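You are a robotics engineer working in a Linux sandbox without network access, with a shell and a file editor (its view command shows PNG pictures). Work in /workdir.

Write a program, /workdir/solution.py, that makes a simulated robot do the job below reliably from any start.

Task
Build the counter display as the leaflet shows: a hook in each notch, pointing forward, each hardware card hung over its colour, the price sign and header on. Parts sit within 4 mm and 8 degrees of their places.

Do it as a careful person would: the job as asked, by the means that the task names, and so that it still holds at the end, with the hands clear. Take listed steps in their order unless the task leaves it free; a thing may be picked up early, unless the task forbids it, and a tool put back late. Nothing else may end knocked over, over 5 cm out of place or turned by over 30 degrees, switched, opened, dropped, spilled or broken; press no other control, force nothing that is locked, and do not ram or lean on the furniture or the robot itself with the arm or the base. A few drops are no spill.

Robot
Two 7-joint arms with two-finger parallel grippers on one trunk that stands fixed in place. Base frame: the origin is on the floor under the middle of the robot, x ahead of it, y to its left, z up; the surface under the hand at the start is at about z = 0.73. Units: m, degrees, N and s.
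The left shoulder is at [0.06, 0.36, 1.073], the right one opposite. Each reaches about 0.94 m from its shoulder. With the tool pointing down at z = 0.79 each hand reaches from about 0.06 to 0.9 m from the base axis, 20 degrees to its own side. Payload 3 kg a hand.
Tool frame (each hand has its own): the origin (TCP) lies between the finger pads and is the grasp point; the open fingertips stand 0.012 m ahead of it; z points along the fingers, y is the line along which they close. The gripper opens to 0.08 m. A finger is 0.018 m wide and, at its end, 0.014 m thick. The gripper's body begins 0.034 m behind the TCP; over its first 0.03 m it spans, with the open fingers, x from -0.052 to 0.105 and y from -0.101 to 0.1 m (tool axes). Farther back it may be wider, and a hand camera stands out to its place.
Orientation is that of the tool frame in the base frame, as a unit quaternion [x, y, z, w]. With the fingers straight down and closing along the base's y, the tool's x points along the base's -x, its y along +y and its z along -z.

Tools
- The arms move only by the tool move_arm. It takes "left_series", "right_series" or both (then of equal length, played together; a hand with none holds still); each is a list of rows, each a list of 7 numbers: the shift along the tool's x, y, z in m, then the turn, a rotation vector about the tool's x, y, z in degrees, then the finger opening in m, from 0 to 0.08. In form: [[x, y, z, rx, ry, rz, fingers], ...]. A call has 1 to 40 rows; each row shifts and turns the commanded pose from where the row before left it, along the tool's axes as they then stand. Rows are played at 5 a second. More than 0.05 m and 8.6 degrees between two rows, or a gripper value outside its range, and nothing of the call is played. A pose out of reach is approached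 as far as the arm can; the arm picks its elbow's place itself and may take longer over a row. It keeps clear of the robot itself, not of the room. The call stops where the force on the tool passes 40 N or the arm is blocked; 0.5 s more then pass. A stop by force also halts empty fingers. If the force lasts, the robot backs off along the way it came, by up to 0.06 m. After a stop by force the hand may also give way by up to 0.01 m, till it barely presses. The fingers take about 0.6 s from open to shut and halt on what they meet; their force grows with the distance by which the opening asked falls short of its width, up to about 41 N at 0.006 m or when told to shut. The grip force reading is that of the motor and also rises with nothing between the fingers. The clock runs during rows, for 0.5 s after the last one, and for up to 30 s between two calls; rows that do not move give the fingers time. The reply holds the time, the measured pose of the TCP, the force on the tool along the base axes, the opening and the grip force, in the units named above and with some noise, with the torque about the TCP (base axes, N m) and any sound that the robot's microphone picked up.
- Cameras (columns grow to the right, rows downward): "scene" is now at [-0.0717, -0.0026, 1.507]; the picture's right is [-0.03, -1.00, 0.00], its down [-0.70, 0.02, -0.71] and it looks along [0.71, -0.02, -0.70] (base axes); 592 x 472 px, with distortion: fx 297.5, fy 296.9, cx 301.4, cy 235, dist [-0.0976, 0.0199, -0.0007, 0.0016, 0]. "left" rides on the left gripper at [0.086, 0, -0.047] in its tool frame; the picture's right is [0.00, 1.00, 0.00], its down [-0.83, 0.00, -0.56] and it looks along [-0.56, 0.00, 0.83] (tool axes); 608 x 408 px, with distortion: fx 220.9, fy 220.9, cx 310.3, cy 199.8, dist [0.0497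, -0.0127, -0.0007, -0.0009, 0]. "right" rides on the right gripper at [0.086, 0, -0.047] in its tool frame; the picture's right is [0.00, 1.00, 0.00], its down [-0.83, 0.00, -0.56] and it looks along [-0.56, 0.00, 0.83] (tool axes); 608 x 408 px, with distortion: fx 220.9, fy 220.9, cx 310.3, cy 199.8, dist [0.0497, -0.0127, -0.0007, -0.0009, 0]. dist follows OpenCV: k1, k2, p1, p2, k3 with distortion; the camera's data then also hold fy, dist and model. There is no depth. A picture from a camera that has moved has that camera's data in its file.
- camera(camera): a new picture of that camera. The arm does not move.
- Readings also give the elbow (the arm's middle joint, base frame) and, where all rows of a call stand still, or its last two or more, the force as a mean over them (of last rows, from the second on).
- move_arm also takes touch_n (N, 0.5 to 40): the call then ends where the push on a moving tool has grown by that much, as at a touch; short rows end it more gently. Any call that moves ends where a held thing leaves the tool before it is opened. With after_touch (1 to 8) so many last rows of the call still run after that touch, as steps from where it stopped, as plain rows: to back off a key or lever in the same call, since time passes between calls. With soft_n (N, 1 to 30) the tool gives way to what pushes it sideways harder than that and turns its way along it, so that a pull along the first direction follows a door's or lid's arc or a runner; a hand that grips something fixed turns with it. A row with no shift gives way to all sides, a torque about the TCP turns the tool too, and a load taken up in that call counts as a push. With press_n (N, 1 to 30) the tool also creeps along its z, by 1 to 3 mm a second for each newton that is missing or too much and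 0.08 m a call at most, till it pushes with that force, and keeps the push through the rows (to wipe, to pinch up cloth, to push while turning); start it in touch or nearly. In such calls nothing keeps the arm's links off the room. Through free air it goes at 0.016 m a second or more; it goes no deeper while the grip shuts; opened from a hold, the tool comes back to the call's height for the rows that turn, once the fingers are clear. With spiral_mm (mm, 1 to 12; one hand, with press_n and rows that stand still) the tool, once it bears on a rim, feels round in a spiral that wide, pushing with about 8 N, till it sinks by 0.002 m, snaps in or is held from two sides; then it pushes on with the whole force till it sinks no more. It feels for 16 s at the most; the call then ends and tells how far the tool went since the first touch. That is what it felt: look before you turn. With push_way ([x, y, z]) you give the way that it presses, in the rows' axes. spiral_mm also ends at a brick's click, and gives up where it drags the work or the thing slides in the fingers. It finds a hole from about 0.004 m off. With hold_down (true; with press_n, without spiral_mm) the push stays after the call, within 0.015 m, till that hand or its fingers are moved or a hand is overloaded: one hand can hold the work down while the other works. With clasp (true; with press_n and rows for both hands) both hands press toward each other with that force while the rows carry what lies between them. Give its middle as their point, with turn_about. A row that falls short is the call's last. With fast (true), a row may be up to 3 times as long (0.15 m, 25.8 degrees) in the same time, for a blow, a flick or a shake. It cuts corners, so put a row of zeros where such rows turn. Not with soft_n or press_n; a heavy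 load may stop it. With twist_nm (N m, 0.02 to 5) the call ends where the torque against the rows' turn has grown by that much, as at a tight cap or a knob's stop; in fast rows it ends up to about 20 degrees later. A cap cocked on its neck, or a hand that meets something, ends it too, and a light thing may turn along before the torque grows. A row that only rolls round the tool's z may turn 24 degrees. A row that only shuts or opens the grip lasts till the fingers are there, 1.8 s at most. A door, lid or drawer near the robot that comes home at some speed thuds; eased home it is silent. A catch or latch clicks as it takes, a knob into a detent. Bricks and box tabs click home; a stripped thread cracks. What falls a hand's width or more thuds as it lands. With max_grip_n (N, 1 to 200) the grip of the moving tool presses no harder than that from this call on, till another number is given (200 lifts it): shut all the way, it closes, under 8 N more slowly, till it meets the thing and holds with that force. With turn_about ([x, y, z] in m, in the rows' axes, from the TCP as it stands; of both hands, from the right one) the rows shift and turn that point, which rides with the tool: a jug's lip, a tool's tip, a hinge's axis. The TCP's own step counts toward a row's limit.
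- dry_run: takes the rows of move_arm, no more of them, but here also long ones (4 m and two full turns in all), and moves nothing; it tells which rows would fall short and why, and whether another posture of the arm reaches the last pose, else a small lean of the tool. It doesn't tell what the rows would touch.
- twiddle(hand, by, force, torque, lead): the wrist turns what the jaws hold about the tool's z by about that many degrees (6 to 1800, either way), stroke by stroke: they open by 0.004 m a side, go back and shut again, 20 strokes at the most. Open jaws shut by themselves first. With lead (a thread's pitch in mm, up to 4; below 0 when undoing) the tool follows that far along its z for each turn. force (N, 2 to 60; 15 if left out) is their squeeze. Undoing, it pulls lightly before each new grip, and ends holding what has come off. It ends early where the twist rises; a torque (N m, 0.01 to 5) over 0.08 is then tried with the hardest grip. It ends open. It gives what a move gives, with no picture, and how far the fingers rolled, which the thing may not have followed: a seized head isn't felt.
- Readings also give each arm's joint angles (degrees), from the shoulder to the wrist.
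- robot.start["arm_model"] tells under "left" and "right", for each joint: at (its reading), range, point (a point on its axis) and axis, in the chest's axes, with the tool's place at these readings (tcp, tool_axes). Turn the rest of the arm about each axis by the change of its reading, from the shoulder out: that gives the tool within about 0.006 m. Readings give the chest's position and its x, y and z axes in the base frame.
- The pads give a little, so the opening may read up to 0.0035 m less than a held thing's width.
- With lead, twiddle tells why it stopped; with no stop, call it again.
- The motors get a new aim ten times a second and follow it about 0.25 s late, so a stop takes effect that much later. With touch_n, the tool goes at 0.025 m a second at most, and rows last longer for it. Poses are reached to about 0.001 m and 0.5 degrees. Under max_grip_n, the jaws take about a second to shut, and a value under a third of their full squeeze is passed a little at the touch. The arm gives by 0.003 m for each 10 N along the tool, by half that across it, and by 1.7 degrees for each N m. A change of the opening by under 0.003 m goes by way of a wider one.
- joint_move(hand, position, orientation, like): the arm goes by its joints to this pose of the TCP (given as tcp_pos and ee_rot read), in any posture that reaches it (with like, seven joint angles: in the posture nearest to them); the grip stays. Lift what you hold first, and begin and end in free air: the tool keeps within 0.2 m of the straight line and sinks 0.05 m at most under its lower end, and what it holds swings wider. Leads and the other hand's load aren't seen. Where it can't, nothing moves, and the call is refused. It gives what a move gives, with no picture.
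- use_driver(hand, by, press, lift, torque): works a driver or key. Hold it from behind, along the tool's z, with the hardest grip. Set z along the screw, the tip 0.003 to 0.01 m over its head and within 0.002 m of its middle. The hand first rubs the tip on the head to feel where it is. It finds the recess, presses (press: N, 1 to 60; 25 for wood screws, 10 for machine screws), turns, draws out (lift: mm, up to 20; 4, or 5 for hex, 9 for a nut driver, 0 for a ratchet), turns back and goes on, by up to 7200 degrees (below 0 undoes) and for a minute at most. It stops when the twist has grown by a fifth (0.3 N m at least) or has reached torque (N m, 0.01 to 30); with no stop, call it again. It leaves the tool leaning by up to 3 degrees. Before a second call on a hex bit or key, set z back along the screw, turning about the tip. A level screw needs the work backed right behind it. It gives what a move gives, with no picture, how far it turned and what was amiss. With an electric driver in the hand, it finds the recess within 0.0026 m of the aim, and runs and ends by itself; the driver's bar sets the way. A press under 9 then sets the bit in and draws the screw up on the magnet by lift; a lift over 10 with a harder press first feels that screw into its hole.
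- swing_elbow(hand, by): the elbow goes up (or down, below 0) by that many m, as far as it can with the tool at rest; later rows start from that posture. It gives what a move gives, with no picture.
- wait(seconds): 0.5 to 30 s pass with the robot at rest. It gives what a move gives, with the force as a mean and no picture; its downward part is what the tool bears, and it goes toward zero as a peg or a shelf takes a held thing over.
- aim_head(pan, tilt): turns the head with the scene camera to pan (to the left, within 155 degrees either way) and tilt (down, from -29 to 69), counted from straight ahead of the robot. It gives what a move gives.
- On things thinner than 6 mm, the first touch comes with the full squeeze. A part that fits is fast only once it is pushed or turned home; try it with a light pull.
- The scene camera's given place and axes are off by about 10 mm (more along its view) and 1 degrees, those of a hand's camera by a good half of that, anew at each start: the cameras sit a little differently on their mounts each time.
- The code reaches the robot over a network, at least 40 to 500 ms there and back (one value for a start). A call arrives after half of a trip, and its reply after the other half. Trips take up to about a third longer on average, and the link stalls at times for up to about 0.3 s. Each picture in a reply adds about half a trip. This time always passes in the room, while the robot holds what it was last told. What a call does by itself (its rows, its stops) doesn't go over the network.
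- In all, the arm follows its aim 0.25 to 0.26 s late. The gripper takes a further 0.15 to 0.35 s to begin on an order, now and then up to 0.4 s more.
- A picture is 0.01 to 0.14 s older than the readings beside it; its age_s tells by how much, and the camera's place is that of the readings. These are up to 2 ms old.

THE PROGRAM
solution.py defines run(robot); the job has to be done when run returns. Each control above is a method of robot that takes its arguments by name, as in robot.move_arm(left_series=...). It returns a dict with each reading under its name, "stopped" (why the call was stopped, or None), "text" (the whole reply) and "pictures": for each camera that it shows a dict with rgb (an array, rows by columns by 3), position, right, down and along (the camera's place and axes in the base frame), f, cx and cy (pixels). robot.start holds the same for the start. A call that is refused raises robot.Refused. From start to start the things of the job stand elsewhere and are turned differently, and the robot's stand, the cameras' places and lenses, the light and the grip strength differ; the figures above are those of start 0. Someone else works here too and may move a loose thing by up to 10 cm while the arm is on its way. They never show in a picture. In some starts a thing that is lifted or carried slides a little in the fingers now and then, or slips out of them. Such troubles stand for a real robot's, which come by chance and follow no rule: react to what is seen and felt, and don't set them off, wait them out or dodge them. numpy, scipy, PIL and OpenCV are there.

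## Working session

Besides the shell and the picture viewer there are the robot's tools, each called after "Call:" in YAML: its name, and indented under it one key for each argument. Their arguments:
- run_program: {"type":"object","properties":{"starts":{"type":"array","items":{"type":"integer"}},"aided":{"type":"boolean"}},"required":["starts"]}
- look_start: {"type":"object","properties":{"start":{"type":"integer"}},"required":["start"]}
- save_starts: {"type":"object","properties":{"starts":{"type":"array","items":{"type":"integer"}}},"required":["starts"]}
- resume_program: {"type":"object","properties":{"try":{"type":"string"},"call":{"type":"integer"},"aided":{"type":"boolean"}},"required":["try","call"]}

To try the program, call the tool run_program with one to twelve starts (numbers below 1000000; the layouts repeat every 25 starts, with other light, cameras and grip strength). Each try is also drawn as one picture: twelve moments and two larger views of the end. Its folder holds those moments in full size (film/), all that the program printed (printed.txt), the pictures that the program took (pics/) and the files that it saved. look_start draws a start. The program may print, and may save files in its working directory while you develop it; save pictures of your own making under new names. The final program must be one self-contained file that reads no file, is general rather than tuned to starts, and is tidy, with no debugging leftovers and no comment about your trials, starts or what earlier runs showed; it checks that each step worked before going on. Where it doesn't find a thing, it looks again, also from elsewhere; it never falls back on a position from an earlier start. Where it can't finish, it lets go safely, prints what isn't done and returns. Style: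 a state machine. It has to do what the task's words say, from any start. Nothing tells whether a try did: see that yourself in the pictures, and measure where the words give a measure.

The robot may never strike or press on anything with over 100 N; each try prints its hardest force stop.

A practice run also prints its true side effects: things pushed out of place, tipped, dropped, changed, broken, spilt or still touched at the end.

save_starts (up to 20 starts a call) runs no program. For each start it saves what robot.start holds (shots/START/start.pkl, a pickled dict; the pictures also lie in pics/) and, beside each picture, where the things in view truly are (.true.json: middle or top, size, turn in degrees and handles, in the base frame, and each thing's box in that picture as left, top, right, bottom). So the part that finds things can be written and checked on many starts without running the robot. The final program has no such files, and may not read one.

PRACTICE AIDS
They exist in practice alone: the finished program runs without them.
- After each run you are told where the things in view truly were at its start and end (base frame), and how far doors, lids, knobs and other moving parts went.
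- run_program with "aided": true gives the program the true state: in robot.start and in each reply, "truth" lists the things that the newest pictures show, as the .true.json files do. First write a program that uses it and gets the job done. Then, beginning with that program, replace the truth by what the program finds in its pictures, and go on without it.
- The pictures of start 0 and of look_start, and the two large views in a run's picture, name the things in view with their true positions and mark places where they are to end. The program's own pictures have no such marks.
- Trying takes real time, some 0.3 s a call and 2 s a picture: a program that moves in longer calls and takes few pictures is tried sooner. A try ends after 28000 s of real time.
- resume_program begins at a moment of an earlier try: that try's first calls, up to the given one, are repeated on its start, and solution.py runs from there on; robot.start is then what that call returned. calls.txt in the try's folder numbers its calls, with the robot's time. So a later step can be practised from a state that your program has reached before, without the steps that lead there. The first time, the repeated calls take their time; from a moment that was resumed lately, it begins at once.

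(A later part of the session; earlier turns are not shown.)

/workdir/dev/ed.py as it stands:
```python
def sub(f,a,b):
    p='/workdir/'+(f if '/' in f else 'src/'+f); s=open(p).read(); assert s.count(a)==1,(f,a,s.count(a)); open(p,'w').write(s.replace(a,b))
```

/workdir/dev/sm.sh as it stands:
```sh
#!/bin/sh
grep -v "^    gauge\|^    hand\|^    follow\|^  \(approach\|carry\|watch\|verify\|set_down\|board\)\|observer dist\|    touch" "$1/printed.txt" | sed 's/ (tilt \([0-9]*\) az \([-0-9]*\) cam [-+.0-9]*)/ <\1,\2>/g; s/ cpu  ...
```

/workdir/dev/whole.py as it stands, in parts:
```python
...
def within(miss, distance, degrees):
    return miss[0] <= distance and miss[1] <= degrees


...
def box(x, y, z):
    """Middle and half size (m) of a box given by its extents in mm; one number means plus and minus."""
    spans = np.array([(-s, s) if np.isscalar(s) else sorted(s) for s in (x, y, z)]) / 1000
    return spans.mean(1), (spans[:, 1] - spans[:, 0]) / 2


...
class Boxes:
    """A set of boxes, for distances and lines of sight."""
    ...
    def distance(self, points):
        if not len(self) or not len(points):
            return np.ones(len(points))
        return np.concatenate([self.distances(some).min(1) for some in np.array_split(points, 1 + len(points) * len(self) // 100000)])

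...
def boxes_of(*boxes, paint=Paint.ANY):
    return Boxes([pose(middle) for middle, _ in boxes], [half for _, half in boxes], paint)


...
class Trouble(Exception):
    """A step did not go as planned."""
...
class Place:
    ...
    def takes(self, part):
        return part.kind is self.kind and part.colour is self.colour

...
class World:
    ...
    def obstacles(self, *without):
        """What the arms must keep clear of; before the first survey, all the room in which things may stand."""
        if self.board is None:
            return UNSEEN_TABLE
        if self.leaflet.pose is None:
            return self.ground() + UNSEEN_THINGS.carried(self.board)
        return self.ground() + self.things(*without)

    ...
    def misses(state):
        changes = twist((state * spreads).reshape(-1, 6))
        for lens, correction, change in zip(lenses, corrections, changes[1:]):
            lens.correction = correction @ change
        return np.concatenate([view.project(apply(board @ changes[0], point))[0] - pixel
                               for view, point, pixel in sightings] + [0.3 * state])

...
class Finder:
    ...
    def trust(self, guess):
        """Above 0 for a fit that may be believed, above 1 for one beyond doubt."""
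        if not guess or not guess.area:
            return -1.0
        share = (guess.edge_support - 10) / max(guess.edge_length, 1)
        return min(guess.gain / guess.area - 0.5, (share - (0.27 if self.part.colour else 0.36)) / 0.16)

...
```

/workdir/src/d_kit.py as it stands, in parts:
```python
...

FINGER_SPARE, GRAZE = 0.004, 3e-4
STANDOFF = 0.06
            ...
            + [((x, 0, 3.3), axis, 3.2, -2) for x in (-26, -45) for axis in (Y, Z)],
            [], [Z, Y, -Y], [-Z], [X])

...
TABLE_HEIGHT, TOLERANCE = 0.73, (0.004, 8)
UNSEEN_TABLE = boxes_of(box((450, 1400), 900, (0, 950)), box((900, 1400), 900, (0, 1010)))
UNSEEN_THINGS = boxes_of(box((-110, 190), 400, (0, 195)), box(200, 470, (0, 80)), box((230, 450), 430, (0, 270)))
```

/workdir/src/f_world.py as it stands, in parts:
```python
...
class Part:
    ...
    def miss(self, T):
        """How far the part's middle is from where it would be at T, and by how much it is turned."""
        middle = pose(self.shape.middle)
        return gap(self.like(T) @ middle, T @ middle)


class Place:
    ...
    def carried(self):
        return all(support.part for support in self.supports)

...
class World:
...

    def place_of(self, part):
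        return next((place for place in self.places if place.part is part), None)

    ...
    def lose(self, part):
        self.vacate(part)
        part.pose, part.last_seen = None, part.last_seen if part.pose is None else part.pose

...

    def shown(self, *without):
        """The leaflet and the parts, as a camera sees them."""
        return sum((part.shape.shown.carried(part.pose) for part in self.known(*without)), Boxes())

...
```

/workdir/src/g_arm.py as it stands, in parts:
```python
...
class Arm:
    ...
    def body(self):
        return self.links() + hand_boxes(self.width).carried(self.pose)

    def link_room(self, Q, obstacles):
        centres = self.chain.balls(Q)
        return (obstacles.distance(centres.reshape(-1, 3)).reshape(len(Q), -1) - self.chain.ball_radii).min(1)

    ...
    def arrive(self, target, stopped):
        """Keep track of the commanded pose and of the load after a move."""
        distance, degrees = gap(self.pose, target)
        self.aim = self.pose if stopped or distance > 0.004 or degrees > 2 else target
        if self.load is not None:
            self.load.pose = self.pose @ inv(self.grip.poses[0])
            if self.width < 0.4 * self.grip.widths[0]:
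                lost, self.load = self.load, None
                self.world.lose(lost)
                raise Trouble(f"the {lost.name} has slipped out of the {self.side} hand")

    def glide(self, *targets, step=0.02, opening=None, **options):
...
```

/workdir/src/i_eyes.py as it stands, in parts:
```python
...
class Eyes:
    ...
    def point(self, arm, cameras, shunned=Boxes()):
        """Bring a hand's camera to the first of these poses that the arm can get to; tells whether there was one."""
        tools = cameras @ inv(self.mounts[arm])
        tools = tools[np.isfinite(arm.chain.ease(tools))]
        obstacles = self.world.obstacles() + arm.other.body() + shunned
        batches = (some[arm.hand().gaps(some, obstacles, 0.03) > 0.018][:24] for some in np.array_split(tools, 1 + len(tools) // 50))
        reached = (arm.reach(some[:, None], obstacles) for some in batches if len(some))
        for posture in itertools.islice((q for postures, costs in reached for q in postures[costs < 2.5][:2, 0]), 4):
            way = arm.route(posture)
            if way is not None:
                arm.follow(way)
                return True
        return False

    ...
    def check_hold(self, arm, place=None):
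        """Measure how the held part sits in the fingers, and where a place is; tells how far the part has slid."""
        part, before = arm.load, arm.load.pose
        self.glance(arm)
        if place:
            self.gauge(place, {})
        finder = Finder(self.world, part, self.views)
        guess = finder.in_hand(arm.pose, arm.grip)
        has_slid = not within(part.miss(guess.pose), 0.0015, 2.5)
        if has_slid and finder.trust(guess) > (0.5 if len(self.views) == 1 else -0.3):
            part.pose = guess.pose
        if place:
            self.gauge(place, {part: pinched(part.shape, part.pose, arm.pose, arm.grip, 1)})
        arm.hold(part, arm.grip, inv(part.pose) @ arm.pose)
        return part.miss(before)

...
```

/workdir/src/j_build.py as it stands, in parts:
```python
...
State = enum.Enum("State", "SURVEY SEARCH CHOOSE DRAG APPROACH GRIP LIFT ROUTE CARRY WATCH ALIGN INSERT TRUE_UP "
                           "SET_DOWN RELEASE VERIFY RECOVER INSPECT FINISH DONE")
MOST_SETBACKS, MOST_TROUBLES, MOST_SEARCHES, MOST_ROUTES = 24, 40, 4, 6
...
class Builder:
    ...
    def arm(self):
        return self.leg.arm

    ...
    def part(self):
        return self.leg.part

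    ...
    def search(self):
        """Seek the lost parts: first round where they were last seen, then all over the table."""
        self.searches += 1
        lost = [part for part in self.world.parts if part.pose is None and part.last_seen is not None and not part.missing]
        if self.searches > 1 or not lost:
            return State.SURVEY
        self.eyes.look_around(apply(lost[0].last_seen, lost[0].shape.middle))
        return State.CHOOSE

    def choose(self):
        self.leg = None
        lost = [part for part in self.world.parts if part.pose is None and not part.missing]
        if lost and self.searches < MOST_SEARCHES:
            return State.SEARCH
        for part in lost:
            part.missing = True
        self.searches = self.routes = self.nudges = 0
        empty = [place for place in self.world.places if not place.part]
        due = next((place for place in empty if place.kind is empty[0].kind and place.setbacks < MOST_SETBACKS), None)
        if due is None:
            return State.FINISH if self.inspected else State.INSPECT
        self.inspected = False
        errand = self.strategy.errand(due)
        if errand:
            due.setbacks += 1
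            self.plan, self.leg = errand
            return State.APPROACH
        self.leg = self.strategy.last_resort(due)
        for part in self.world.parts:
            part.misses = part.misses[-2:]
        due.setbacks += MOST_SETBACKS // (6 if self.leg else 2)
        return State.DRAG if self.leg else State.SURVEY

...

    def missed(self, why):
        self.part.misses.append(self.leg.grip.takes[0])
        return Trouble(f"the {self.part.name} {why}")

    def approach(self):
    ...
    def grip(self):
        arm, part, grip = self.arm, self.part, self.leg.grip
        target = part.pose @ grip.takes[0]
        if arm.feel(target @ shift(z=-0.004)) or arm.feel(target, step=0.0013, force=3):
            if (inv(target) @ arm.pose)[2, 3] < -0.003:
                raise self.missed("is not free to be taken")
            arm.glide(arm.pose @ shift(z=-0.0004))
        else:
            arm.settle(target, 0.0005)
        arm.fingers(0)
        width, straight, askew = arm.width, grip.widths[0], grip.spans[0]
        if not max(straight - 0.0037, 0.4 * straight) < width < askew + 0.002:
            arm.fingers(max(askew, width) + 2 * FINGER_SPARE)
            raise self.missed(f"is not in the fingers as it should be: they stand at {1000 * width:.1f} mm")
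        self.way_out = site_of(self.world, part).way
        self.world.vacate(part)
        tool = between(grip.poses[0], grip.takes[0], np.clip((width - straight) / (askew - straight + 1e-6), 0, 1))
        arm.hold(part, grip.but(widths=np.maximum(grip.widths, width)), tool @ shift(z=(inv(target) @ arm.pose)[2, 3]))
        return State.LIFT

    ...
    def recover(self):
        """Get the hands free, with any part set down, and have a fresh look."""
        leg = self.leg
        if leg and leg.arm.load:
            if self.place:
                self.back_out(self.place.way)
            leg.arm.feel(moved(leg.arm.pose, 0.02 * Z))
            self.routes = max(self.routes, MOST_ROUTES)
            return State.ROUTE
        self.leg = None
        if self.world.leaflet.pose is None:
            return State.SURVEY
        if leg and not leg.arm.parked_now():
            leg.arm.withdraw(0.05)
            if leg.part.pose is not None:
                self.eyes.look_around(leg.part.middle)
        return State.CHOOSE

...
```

```bash
cd /workdir && ls runs/015_start53 | grep -v "^case\|^state" ; ls runs/015_start53/film | head -20; sed -n 240,246p runs/015_start53/calls.txt | cut -c1-300
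```

```text
calls.txt
film
film.png
img
moves.txt
pics
printed.txt
solution.py
whole_used.py
00_0s.png
01_24s.png
02_51s.png
03_107s.png
04_138s.png
05_174s.png
06_219s.png
07_274s.png
08_340s.png
09_429s.png
10_534s.png
11_640s.png
240 419.0 s joint_move
241 420.3 s move_arm
242 423.0 s joint_move
243 428.8 s joint_move
244 430.9 s move_arm
245 431.9 s move_arm
246 434.0 s joint_move
```

View /workdir/runs/015_start53/film/09_429s.png

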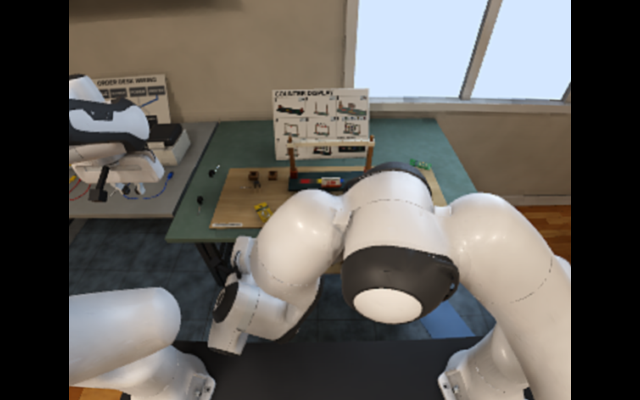

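```bash
cd /workdir/dev && cat ed.py && python - <<'E'
from ed import sub
sub('d_kit.py','UNSEEN_TABLE = ','ROBOT_STAND = boxes_of(box((-300, 190), 600, (0, 790)))\nUNSEEN_TABLE = ')
sub('g_arm.py','return (obstacles.distance(centres','return ((obstacles + ROBOT_STAND).distance(centres')
sub('j_build.py','''    def missed(self, why):
        self.part.misses.append(self.leg.grip.takes[0])
        return Trouble(f"the {self.part.name} {why}")
''','''    def missed(self, why):
        return Trouble(f"the {self.part.name} {why}")
''')
sub('j_build.py','''        leg = self.leg
        if leg and leg.arm.load:
''','''        leg = self.leg
        if leg:
            leg.part.misses.append(leg.grip.takes[0])
        if leg and leg.arm.load:
''')
E
cd .. && sh dev/sm.sh runs/015_start56 | sed -n 1,60p
```

```text
def sub(f,a,b):
    p='/workdir/'+(f if '/' in f else 'src/'+f); s=open(p).read(); assert s.count(a)==1,(f,a,s.count(a)); open(p,'w').write(s.replace(a,b))
  survey #0 t=0
LEG right post: post[100 320  96] w18 left <45,-0> -> left post <45,-0> real 226
LEG right post: hook[138 267  12] w3~~ left <25,-74> -> [-75. 250.  12.] <25,-30> real 310
grip: the hook is not in the fingers as it should be: they stand at 0.0 mm
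  recover #107 t=210
LEG right post: hook[140 267  12] w3~~ left <20,-71> -> [-60. 250.  12.] <20,-60> real 352
grip: the hook is not in the fingers as it should be: they stand at 0.0 mm
  recover #126 t=239
LEG right post: hook[140 266  12] w3~ left <30,-77> -> [-75. 250.  12.] <30,-30> real 391
grip: the hook is not in the fingers as it should be: they stand at 0.0 mm
  recover #150 t=280
LEG right post: hook[140 266  12] w3~ left <25,-77> -> [-45. 250.  12.] <25,-120> real 424
grip: the hook is not in the fingers as it should be: they stand at 0.1 mm
  recover #169 t=308
LEG right post: hook[140 266  12] w3~~ left <20,-66> -> [-60. 250.  12.] <20,-60> real 456
grip: the hook is not in the fingers as it should be: they stand at 0.0 mm
  recover #185 t=332
LEG right post: hook[139 265  12] w3~~ left <25,-54> -> [-75. 250.  12.] <25,-30> real 491
grip: the hook is not in the fingers as it should be: they stand at 0.0 mm
  recover #208 t=372
LEG right post: hook[138 265  12] w3~ left <25,-73> -> [-45. 250.  12.] <25,-120> real 526
LEG right post: post[ 85 149 114] w18 right <45,0> -> right post <45,0> real 572
LEG left post: post[ 99 240  96] w18 right <60,0> -> left post <60,-0> real 681
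insert: the post does not go into its place
  recover #442 t=724
  RE-ROUTE left post: post[ 83 150 194] w18 right <60,-0> -> [ 15. 225.  95.] <60,-0> real 1194
LEG left post: post[ 17 225  95] w18 left <45,-92> -> left post <45,-0> real 1224
LEG price sign: price sign[-100 -300   21] w4 right <15,85> -> price sign <15,90> real 1348
insert: the price sign does not go into its place
  recover #675 t=995
  RE-ROUTE price sign: price sign[24 -1 94] w4 right <15,92> -> [-15.  25.  21.] <29,91> real 1673
LEG price sign: price sign[-15  25  26] w4 right <15,-92> -> price sign <15,-91> real 1687
LEG price sign: price sign[-17  25  21] w4 right <0,178> -> price sign <0,-178> real 1691
  RE-ROUTE price sign: price sign[ 24 -11  49] w4 right <27,91> -> [-15.   0.  34.] <0,179> real 1720
LEG price sign: price sign[-16   0  20] w4 right <11,92> -> price sign <15,-91> real 1741
  RE-ROUTE price sign: price sign[24 -1 70] w4 right <17,-90> -> [-30.   0.  22.] <13,-90> real 1918
LEG price sign: price sign[-30   0  25] w4 right <2,-90> -> price sign <0,-155> real 1932
the price sign sits badly and is taken again
LEG price sign: price sign[22 -2 35] w4 right <19,123> -> price sign <15,92> real 2007
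  RE-ROUTE price sign: price sign[22 -4 53] w4 right <56,90> -> [-15.   0.  39.] <15,92> real 2030
LEG price sign: price sign[-15  -2  24] w4 right <26,91> -> price sign <15,-92> real 2050
LEG price sign: price sign[-17  -2  21] w4 right <0,170> -> price sign <0,-162> real 2053
LEG crossbar: crossbar[-61   0  21] w24 right <30,91> -> crossbar <30,90> real 2242
  true_up #1023 t=1424
LEG hook over green: hook[-45 250  12] w21 right <15,-30> -> hook over green <15,91> real 2323
   ! slow joint_move #1030 dq 60 extra 1.4 cpu 2.9 w 27
   ! call 1044 move_arm stopped in row 13 (right hand): the held thing left the tool; the commanded pose is now the measured []
lift: the hook has slipped out of the right hand
  recover #1044 t=1462
  search #1045 t=1464
search: the right arm was stopped on its way: None
ABORT
Not done: hook over green, hook over blue, hook over yellow, hook over red, red card, yellow card, blue card, green card, header
end t=1476 real 2356 cpu 128 mem 376 calls 1051 pics 279 troubles 10
```

```bash
cd /workdir && ls runs/015_start56/img | awk -F_ '$1>=90 && $1<=130' | tr '\n' ' '; awk '$1>=95 && $1<=128' runs/015_start56/moves.txt | cut -c1-150; sed -n '/LEG right post: hook/,/recover #126/p' runs/015_start56/printed.txt | cut -c1-200 | head -30; cat dev/mont.py
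```

```text
0091_left.png 0092_right.png 0098_left.png 0100_left.png 0110_left.png 0112_left.png 0114_left.png 0117_left.png 0119_left.png 0130_left.png 95 t192 joint_move left  [ 724.1  -44.4 1028.5] F [0.8, 0.3, -0.3] [-0.03, 0.01, 0.02] w 17.3  
96 t197 joint_move left  [ 851.8  255.6 1011.3] F [-0.1, -0.1, 0.0] [0.01, 0.0, 0.0] w 17.3  
97 t199 joint_move left  [855.5 182.3 811.8] F [-0.2, 0.8, 0.4] [-0.01, 0.04, -0.01] w 17.3  
99 t201 move_arm left 9 [859.3 169.1 780.7] F [0.3, 0.2, -0.2] [0.01, -0.01, 0.0] w 17.3  
101 t204 move_arm left 6 [862.5 157.9 761.7] F [-1.0, -0.3, -0.5] [-0.01, 0.01, 0.0] w 17.3  
102 t205 move_arm left 4 [863.2 156.5 756.5] F [0.2, 0.2, 1.0] [-0.01, 0.01, 0.01] w 17.3  
103 t206 move_arm left 1 [863.2 157.2 756.8] F [-0.5, 0.0, -0.2] [-0.03, 0.02, -0.05] w 17.3  
104 t207 move_arm left 1 [863.  156.2 756.9] F [0.5, 0.1, 0.3] [-0.02, -0.01, 0.04] w 17.3  
105 t208 move_arm left 1 [862.  156.8 757. ] F [-0.4, 0.1, 0.1] [0.03, 0.02, -0.02] w 17.3  
106 t209 move_arm left 1 [862.6 156.7 758.6] F [0.5, -0.2, 3.6] [-0.01, 0.0, 0.0] w 0.0  
107 t210 move_arm left 1 [862.3 156.7 756.1] F [0.8, -0.4, -0.2] [0.02, 0.0, 0.0] w 17.1  
108 t213 move_arm left 11 [856.6 176.8 802.1] F [0.1, 0.2, -0.1] [-0.03, -0.01, 0.03] w 17.1  
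109 t216 joint_move left  [829.6 192.5 873.7] F [0.2, 0.3, 0.6] [0.03, 0.01, 0.0] w 17.1  
111 t219 joint_move left  [768.1 147.3 851.8] F [0.2, 0.6, 0.0] [-0.01, -0.02, -0.02] w 17.1  
113 t222 joint_move left  [813.6 216.4 851.6] F [0.8, 0.7, 0.6] [0.04, 0.02, 0.02] w 17.1  
115 t226 move_arm left 1 [813.7 216.3 851.8] F [0.4, -0.5, -0.3] [0.0, 0.03, 0.03] w 12.8  
116 t227 joint_move left  [854.6 175.5 812.4] F [-0.3, 0.6, -1.4] [0.01, 0.01, 0.0] w 12.8  
118 t231 move_arm left 8 [858.2 165.1 784.3] F [1.0, -0.9, 0.0] [0.01, 0.01, -0.03] w 12.8  
120 t233 move_arm left 6 [860.6 160.  762.4] F [0.3, -0.3, 0.2] [0.02, 0.0, 0.0] w 12.8  
121 t234 move_arm left 4 [861.9 157.3 757.8] F [0.5, 0.4, 0.1] [0.0, 0.0, 0.02] w 12.8  
122 t235 move_arm left 1 [860.7 158.1 757. ] F [0.5, -0.3, -0.4] [-0.03, 0.0, 0.02] w 12.8  
123 t236 move_arm left 1 [861.5 158.1 759.5] F [-0.1, 1.2, -0.1] [-0.01, 0.02, 0.0] w 12.8  
124 t237 move_arm left 1 [861.5 158.4 757.4] F [0.2, 0.7, -0.9] [0.01, 0.01, 0.0] w 12.8  
125 t238 move_arm left 1 [861.8 158.4 758.3] F [0.5, 0.6, 2.7] [0.01, 0.01, 0.03] w 0.0  
126 t239 move_arm left 1 [861.7 158.2 757.2] F [-0.5, 0.0, -1.1] [0.01, 0.0, 0.02] w 12.9  
127 t242 move_arm left 11 [856.3 173.9 803.7] F [0.8, -0.2, -0.3] [-0.03, 0.0, -0.03] w 12.9  
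128 t243 joint_move left  [847.8 200.2 879.1] F [-0.3, 1.0, 0.6] [0.01, 0.01, 0.02] w 12.9  
LEG right post: hook[138 267  12] w3~~ left (tilt 25 az -74 cam +0.4) -> [-75. 250.  12.] (tilt 25 az -30 cam +0.4) real 310 cpu 47
  approach #92 t=183
    follow #98 hook 1v trust 2.3 g/a 5.7 a 1356 e 0.76/297 d 0.4 moved 0.7 0.1 err [-0.4 -0.4  1.1] (yaw 174.0 tilt 0)
    follow #100 hook 2v trust 2.4 g/a 5.5 a 3425 e 0.76/570 d 0.4 moved 0.1 0.1 err [-0.4 -0.5  1.2] (yaw 174.0 tilt 0)
grip: the hook is not in the fingers as it should be: they stand at 0.0 mm
  recover #107 t=210
    follow #114 post 3v trust 2.6 g/a 3.1 a 13228 e 0.86/1195 d 0.7 moved 0.7 0.2 err [-0.6 -1.2  4.3] (yaw -90.0 tilt 0)
    follow #114 post 3v trust 2.4 g/a 2.9 a 28762 e 0.81/2039 d 0.5 moved 0.6 0.4 err [-0.7 -0.3  1.6] (yaw -90.0 tilt 0)
    follow #114 hook 3v trust 1.6 g/a 4.5 a 1560 e 0.64/610 d 0.6 moved 2.9 14.6 err [-0.6  0.1  0.9] (yaw -172.0 tilt 0)
    follow #114 hook 3v trust 1.2 g/a 4.7 a 2553 e 0.56/638 d 0.6 moved 1.0 1.0 err [-0.5  0.8  1.1] (yaw 139.0 tilt 0)
LEG right post: hook[140 267  12] w3~~ left (tilt 20 az -71 cam -0.3) -> [-60. 250.  12.] (tilt 20 az -60 cam -0.3) real 352 cpu 50
  approach #114 t=222
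    follow #117 hook 1v trust 1.5 g/a 4.4 a 993 e 0.64/278 d 0.9 moved 0.8 0.1 err [-0.6  0.8  1.3] (yaw -172.0 tilt 0)
    follow #119 hook 2v trust 1.6 g/a 4.3 a 1962 e 0.64/454 d 0.7 moved 1.1 0.1 err [-0.7  1.8  1.8] (yaw -172.0 tilt 0)
grip: the hook is not in the fingers as it should be: they stand at 0.0 mm
  recover #126 t=239
LEG right post: hook[140 266  12] w3~ left (tilt 30 az -77 cam +0.5) -> [-75. 250.  12.] (tilt 30 az -30 cam +0.5) real 391 cpu 53
  approach #137 t=258
    follow #141 hook 1v trust 2.0 g/a 5.4 a 1309 e 0.71/287 d 0.4 moved 0.4 0.2 err [ 0.1 -0.6  1.1] (yaw -167.0 tilt 0)
    follow #143 hook 2v trust 2.5 g/a 5.4 a 3136 e 0.77/575 d 0.4 moved 0.2 0.1 err [ 0.1 -0.6  1.3] (yaw -167.0 tilt 0)
grip: the hook is not in the fingers as it should be: they stand at 0.0 mm
  recover #150 t=280
    follow #157 post 3v trust 2.6 g/a 3.1 a 13595 e 0.86/1195 d 0.7 moved 0.4 0.1 err [-0.7 -1.4  4. ] (yaw -90.0 tilt 0)
    follow #157 post 3v trust 2.5 g/a 3.0 a 28848 e 0.81/2047 d 0.5 moved 0.5 0.1 err [-0.8 -0.4  1.6] (yaw -90.0 tilt 0)
    follow #157 hook 3v trust 1.7 g/a 4.3 a 1544 e 0.64/605 d 0.6 moved 0.5 0.2 err [-0.6 -0.7  0.9] (yaw -167.0 tilt 0)
    follow #157 hook 3v trust 1.5 g/a 4.6 a 2443 e 0.62/609 d 0.5 moved 0.6 0.6 err [-0.6  0.7  0.9] (yaw 139.0 tilt 0)
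LEG right post: hook[140 266  12] w3~ left (tilt 25 az -77 cam +0.4) -> [-45. 250.  12.] (tilt 25 az -120 cam +0.4) real 424 cpu 56
  approach #157 t=291
    follow #160 hook 1v trust 2.5 g/a 5.6 a 1306 e 0.80/288 d 0.4 moved 0.2 0.4 err [-0.6 -0.6  1. ] (yaw -167.0 tilt 0)
    follow #162 hook 2v trust 2.6 g/a 5.3 a 3294 e 0.79/548 d 0.8 moved 1.5 2.0 err [-0.6 -0.5  2.5] (yaw -167.0 tilt 0)
import sys,cv2,numpy as np
out=sys.argv[1]; cols=int(sys.argv[2]); ims=[cv2.imread(f) for f in sys.argv[3:]]
ims=[cv2.resize(i,(608,408)) if i.shape[:2]!=(408,608) else i for i in ims]
for i,f in zip(ims,sys.argv[3:]): cv2.putText(i,f.split('/')[-1][:-4],(5,18),0,0.6,(0,255,255),2)
while len(ims)%cols: ims.append(0*ims[0])
cv2.imwrite(out,np.vstack([np.hstack(ims[k:k+cols]) for k in range(0,len(ims),cols)]))
```

```bash
cd /workdir && python dev/mont.py v/a.png 2 runs/015_start56/img/0098_left.png runs/015_start56/img/0100_left.png runs/015_start56/img/0143_left.png runs/015_start56/img/0162_left.png
```

```text
(no output)
```

View /workdir/v/a.png

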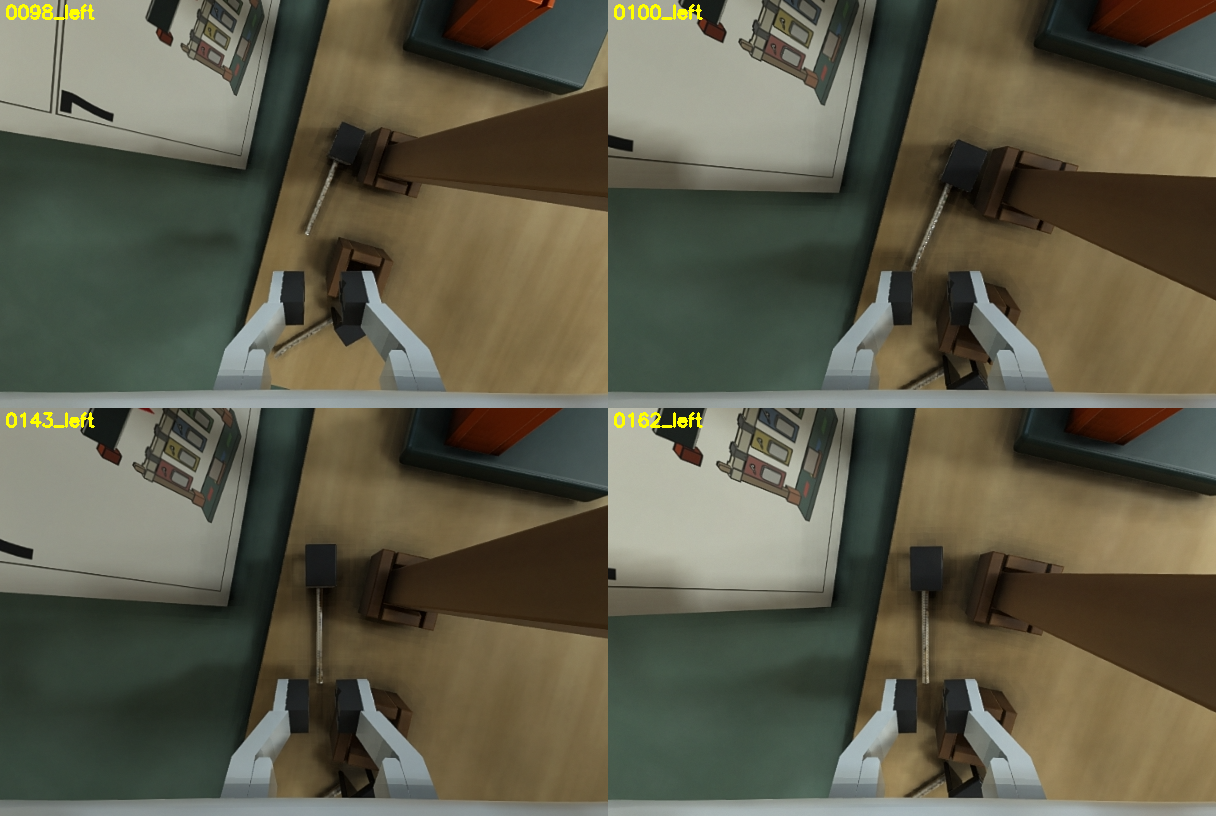

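```bash
cd /workdir && awk '$1>=1028' runs/015_start56/moves.txt | cut -c1-210; tail -22 runs/015_start56/printed.txt | cut -c1-200; ls runs/015_start56/img | tail -5; awk '$1>=213 && $1<=235' runs/015_start56/moves.txt | cut -c1-110
```

```text
1030 t1440 joint_move left  [ 420.8  479.6 1053.1] F [0.9, -0.7, -0.8] [0.04, 0.01, -0.02] w 26.6  
1031 t1442 move_arm right 1 [ 807.8 -315.1  980. ] F [-0.2, 0.2, -0.7] [-0.01, -0.03, -0.01] w 29.7  
1032 t1443 joint_move right  [ 803.2 -245.8 1039.8] F [-0.7, -0.9, 0.4] [0.01, 0.01, 0.01] w 29.7  
1033 t1448 joint_move right  [649.  104.7 946.1] F [0.3, 0.3, -0.5] [0.02, 0.03, 0.02] w 29.7  
1034 t1449 joint_move right  [649.  105.4 826.4] F [0.7, 0.1, 0.3] [0.06, 0.02, 0.02] w 29.7  
1036 t1451 move_arm right 9 [655.6  99.  795.5] F [0.2, 0.1, 0.0] [0.02, 0.03, -0.01] w 29.7  
1038 t1454 move_arm right 6 [660.7  96.6 772. ] F [0.5, 0.5, 0.1] [0.01, 0.0, -0.03] w 29.7  
1039 t1455 move_arm right 3 [661.5  97.2 767.9] F [-0.6, 0.0, -0.3] [0.0, -0.02, -0.01] w 29.7  
1040 t1456 move_arm right 1 [661.5  97.2 768. ] F [0.5, 0.5, 0.2] [0.03, 0.02, -0.02] w 29.7  
1041 t1456 move_arm right 1 [662.5  96.1 768.7] F [-1.2, -0.6, -0.6] [0.0, -0.01, 0.02] w 29.7  
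1042 t1457 move_arm right 1 [662.   96.7 769.1] F [0.2, 0.7, 0.5] [0.02, -0.04, -0.04] w 29.7  
1043 t1458 move_arm right 1 [661.9  96.8 768.9] F [0.2, 0.2, 0.2] [0.05, -0.01, 0.0] w 20.3  
1044 t1462 move_arm right 13 [662.2  96.5 818.5] F [0.6, 0.8, -0.7] [0.0, -0.03, -0.01] w 0.0 stopped in row 13 (right hand): the held thing left the tool; the comm 
1045 t1464 move_arm right 10 [650.  102.3 866.9] F [0.0, 0.2, -0.2] [-0.01, 0.01, -0.03] w 0.0  
1046 t1466 joint_move right  [652.3  89.4 895.8] F [0.0, 0.2, 0.1] [-0.01, 0.01, 0.03] w 0.0  
1048 t1473 joint_move right  [654.3 109.8 942.7] F [-0.3, 0.0, -0.1] [0.03, -0.02, -0.01] w 0.0  
1049 t1474 joint_move right  [692.8  50.5 882.3] F [0.0, 0.1, 0.2] [-0.01, -0.01, 0.0] w 0.0  
1051 t1476 joint_move right  [654.5 102.6 826.3] F [-0.7, 3.1, 18.7] [0.04, -0.17, 0.03] w 0.0  
    hand #1017 2v trust -0.2 g/a 0.3 a 12384 e 0.37/1792 d 1.3 slid [-0.7 -0.   0.3  0.2  0.4 -0. ] err [-0.6  1.8 11.6] (yaw -90.0 tilt 4)
    gauge 2v seat [-0.6 -0.7 -0.2 -0.  -0.  -0. ] part-seat [ 0.2  0.5 45.8 -0.   0.   0. ] d 1.1 err [-1.1  1.4 12.5] (yaw -90.0 tilt 4)
    touch #1021 short [0.1 0.9 8.2] F [-0.3  0.2  0. ] [0. 0. 3.]
    hand #1023 2v trust 0.6 g/a 1.1 a 11535 e 0.62/1413 d 1.5 slid [-0.1 -0.  -0.2  0.   0.3  0.1] err [-0.1  0.8  2.2] (yaw -90.0 tilt 0)
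    gauge 2v seat [-1.3  0.4 -0.1 -0.  -0.   0.2] part-seat [ 0.7 -0.2  1.3  0.  -0.2 -0.2] d 0.9 err [-0.2  0.7  2.3] (yaw -90.0 tilt 0)
  true_up #1023 t=1424
  verify #1027 t=1434
    follow #1029 crossbar 2v trust 1.4 g/a 1.9 a 8849 e 0.63/1825 d 0.5 moved 1.1 0.3 err [-1.2  0.9  1.4] (yaw -90.0 tilt 0)
    gauge 2v seat [-2.1  0.1 -0.7 -0.  -0.  -0. ] part-seat [ 0.5  1.7  1.1 -0.   0.4 -0. ] d 0.3 err [-1.2  1.4  1.4] (yaw -90.0 tilt 0)
LEG hook over green: hook[-45 250  12] w21 right (tilt 15 az -30 cam -0.3) -> hook over green (tilt 15 az 91 cam -0.3) real 2323 cpu 127
  approach #1029 t=1434
   ! slow joint_move #1030 dq 60 extra 1.4 cpu 2.9 w 27
    follow #1035 hook 1v trust 1.6 g/a 3.9 a 1494 e 0.64/387 d 0.6 moved 1.6 2.2 err [-2.4 -0.4  1.2] (yaw 150.0 tilt 0)
    follow #1037 hook 2v trust 1.7 g/a 4.0 a 3686 e 0.64/784 d 0.4 moved 0.4 0.4 err [-2.4 -0.2  1.6] (yaw 150.0 tilt 0)
   ! call 1044 move_arm stopped in row 13 (right hand): the held thing left the tool; the commanded pose is now the measured []
lift: the hook has slipped out of the right hand
  recover #1044 t=1462
  search #1045 t=1464
search: the right arm was stopped on its way: None
ABORT
Not done: hook over green, hook over blue, hook over yellow, hook over red, red card, yellow card, blue card, green card, header
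end t=1476 real 2356 cpu 128 mem 376 calls 1051 pics 279 troubles 10
1029_left.png
1035_right.png
1037_right.png
1047_right.png
1050_right.png
214 t383 joint_move left  [814.4 216.5 852.6] F [1.6, 0.8, 0.1] [-0.01, 0.0, 0.02] w 16.9  
216 t386 move_arm left 1 [814.4 216.3 852.7] F [0.3, -0.3, -0.4] [0.0, 0.0, 0.03] w 13.2  
217 t390 joint_move left  [865.  246.9 871.1] F [0.2, 1.1, -0.4] [0.01, -0.01, 0.04] w 13.2  
218 t391 joint_move left  [849.  179.  811.1] F [-0.6, 0.4, -0.5] [-0.02, -0.03, 0.03] w 13.2  
220 t393 move_arm left 8 [852.7 165.4 781.7] F [-0.1, -0.4, 0.2] [0.03, 0.04, -0.01] w 13.2  
222 t395 move_arm left 6 [854.5 155.5 760.3] F [-0.3, -0.5, -0.7] [0.02, 0.0, 0.02] w 13.2  
223 t397 move_arm left 3 [855.8 155.2 756.3] F [0.5, 0.3, 0.6] [-0.04, -0.03, 0.01] w 13.2  
224 t397 move_arm left 1 [855.8 153.9 757.7] F [0.0, 0.2, -0.3] [-0.05, -0.02, 0.0] w 13.2  
225 t398 move_arm left 1 [856.1 155.3 756.9] F [-0.7, 0.9, -0.1] [-0.03, -0.02, -0.02] w 13.2  
226 t399 move_arm left 1 [856.2 154.6 756.9] F [-0.7, 0.6, -0.2] [-0.03, 0.03, -0.01] w 13.2  
227 t400 move_arm left 1 [856.  154.2 756.9] F [0.1, -0.5, -0.6] [-0.01, 0.02, -0.01] w 2.5  
228 t403 move_arm left 13 [855.8 154.2 805.4] F [-0.4, -0.2, -0.8] [0.0, 0.01, -0.01] w 2.5  
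230 t406 joint_move left  [873.3 221.8 923.9] F [0.4, 0.0, 0.4] [0.04, -0.02, 0.02] w 2.5  
231 t408 joint_move left  [713.6 205.4 856.5] F [-0.9, -0.7, -0.3] [0.01, -0.02, -0.03] w 2.5  
232 t410 joint_move left  [691.  139.6 797.4] F [-0.4, 0.0, -1.2] [0.03, 0.0, 0.0] w 2.5  
234 t412 move_arm left 9 [691.9 139.3 762.8] F [-0.3, 0.4, -1.1] [0.03, -0.04, 0.02] w 2.5  
235 t414 move_arm left 15 [691.7 139.6 756.9] F [0.2, -0.3, 0.1] [0.0, 0.01, 0.0] w 2.5 stopped in row 6 (left
```

```bash
cd /workdir && python dev/mont.py v/a.png 2 runs/015_start56/img/1035_right.png runs/015_start56/img/1037_right.png runs/015_start56/img/1047_right.png runs/015_start56/img/1050_right.png
```

```text
(no output)
```

View /workdir/v/a.png

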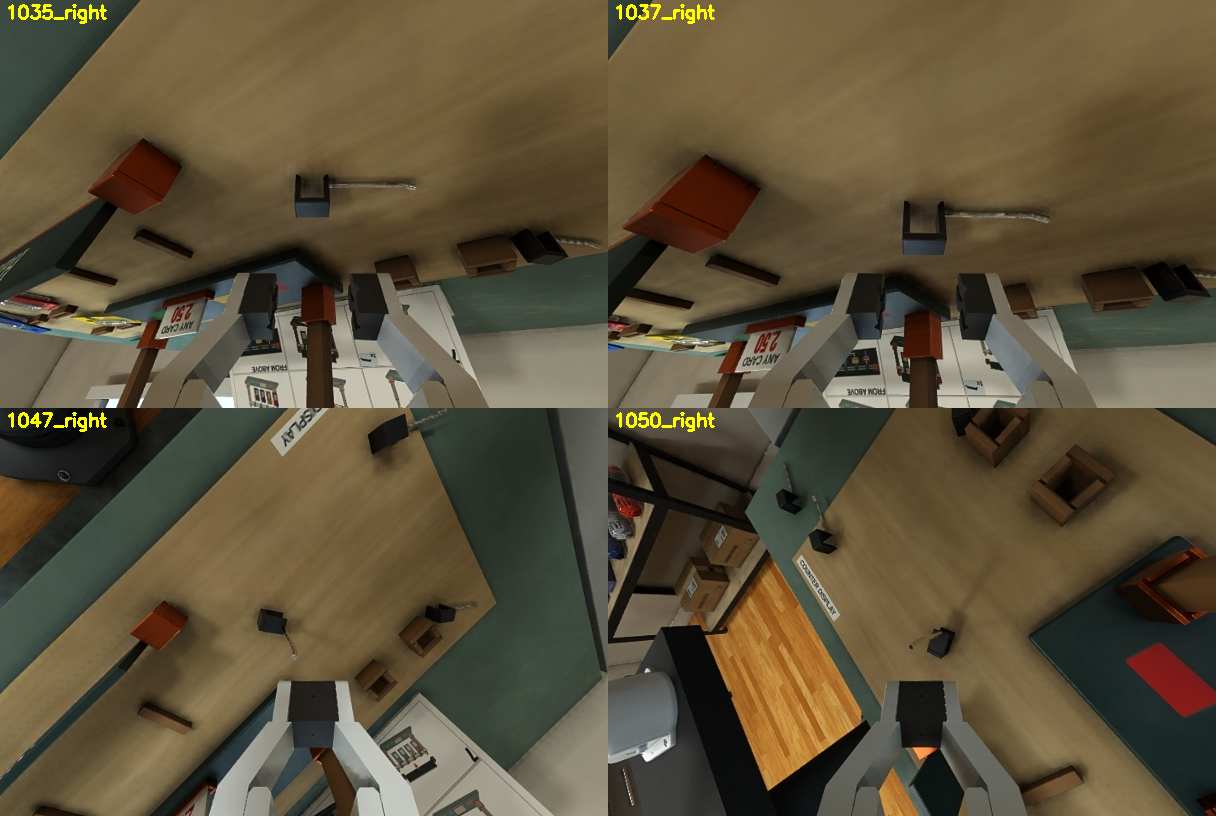

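```bash
cd /workdir/dev && python - <<'E'
from ed import sub
sub('d_kit.py','[], [Z, Y, -Y], [-Z], [X])','[], [Z, Y, -Y], [-Z, -X], [X])')
sub('d_kit.py','UNSEEN_THINGS = ','UNSEEN_PART = boxes_of(box((-210, 280), 600, (0, 80)))\nUNSEEN_THINGS = ')
sub('f_world.py','''    def shown(self, *without):''','''    def hiding_room(self):
        """The room that a lost part may take up."""
        return UNSEEN_PART.carried(self.board) if any(part.last_seen is not None for part in self.lost()) else Boxes()

    def shown(self, *without):''')
sub('f_world.py','''    def place_of(self, part):''','''    def lost(self):
        """The parts that are still to be sought."""
        return [part for part in self.parts if part.pose is None and not part.missing]

    def place_of(self, part):''')
sub('i_eyes.py','obstacles = self.world.obstacles() + arm.other.body() + shunned','obstacles = self.world.obstacles() + self.world.hiding_room() + arm.other.body() + shunned')
sub('j_build.py','''        lost = [part for part in self.world.parts if part.pose is None and part.last_seen is not None and not part.missing]
''','''        lost = [part for part in self.world.lost() if part.last_seen is not None]
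''')
sub('j_build.py','''        lost = [part for part in self.world.parts if part.pose is None and not part.missing]
        if lost and self.searches < MOST_SEARCHES:
            return State.SEARCH
        for part in lost:
''','''        if self.world.lost() and self.searches < MOST_SEARCHES:
            return State.SEARCH
        for part in self.world.lost():
''')
sub('g_arm.py','''            if self.width < 0.4 * self.grip.widths[0]:
                lost, self.load = self.load, None
                self.world.lose(lost)
                raise Trouble(f"the {lost.name} has slipped out of the {self.side} hand")
''','''            if self.width < min(0.4 * self.grip.widths[0], self.grip.widths[0] - PAD_GIVE) or "left the tool" in (stopped or ""):
                self.note_slip()

    def note_slip(self):
        lost, self.load = self.load, None
        self.world.lose(lost)
        raise Trouble(f"the {lost.name} has slipped out of the {self.side} hand")
''')
sub('d_kit.py','FINGER_SPARE, GRAZE = 0.004, 3e-4','FINGER_SPARE, PAD_GIVE, GRAZE = 0.004, 0.0037, 3e-4')
sub('j_build.py','if not max(straight - 0.0037, 0.4 * straight) < width < askew + 0.002:','if not straight - PAD_GIVE < width < askew + 0.002:')
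sub('i_eyes.py','''        has_slid = not within(part.miss(guess.pose), 0.0015, 2.5)
''','''        if arm.width < 0.001 and finder.trust(guess) < -0.5:
            arm.note_slip()
        has_slid = not within(part.miss(guess.pose), 0.0015, 2.5)
''')
E
cd .. && python build.py && cat > dev/hs.py <<'E'
"""List the hand cases with big slides or errors."""
import re,glob,sys
n=0
for f in sorted(glob.glob('/workdir/runs/01[125]_start*/printed.txt')):
    for l in open(f):
        m=re.search(r'hand #(\d+) (\d)v trust (\S+) g/a (\S+) a (\d+) e (\S+)/(\d+) d (\S+) slid \[(.*?)\] err \[(.*?)\]',l)
        if not m: continue
        n+=1
        s=[float(x) for x in m[9].split()]; e=[float(x) for x in m[10].split()]; e[2]-=1.5
        S=(s[0]**2+s[2]**2)**.5; E=sum(x*x for x in e)**.5
        if S>2.5 or abs(s[4])>4 or E>5:
            c=glob.glob(f.replace('printed.txt','case%04d_hand*'%int(m[1])))
            print(f.split('/')[3],m[1],c[0].split('hand_')[1][:-3] if c else '?',m[2]+'v','t',m[3],'g',m[4],'e',m[6],m[7],'slid %.0f %.0f'%(S,s[4]),'err %.0f'%E)
print(n)
E
python dev/hs.py > /tmp/hs.txt; wc -l /tmp/hs.txt; tail -1 /tmp/hs.txt; awk '{print $1,$3}' /tmp/hs.txt | sort | uniq -c | sort -k1,1nr | head -40
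```

```text
2674 lines
166 /tmp/hs.txt
1121
     38 015_start56 price_sign
     21 015_start56 post
     13 015_start80 price_sign
     11 012_start54 hook
      9 012_start52 post
      8 012_start43 hook
      7 012_start32 post
      6 015_start80 post
      5 012_start73 hook
      5 015_start50 hook
      3 012_start52 header
      3 012_start66 post
      3 015_start56 crossbar
      2 012_start43 crossbar
      2 012_start43 green_card
      2 012_start43 red_card
      2 012_start55 blue_card
      2 012_start55 hook
      2 012_start55 red_card
      2 012_start66 hook
      2 012_start73 price_sign
      2 015_start53 post
      2 015_start80 hook
      1 012_start32 green_card
      1 012_start32 price_sign
      1 012_start52 green_card
      1 012_start52 hook
      1 012_start52 yellow_card
      1 012_start55 green_card
      1 012_start55 post
      1 012_start66 header
      1 012_start73 blue_card
      1 012_start73 red_card
      1 015_start50 yellow_card
      1 015_start68 post
      1 015_start80 yellow_card
      1 1121 
```

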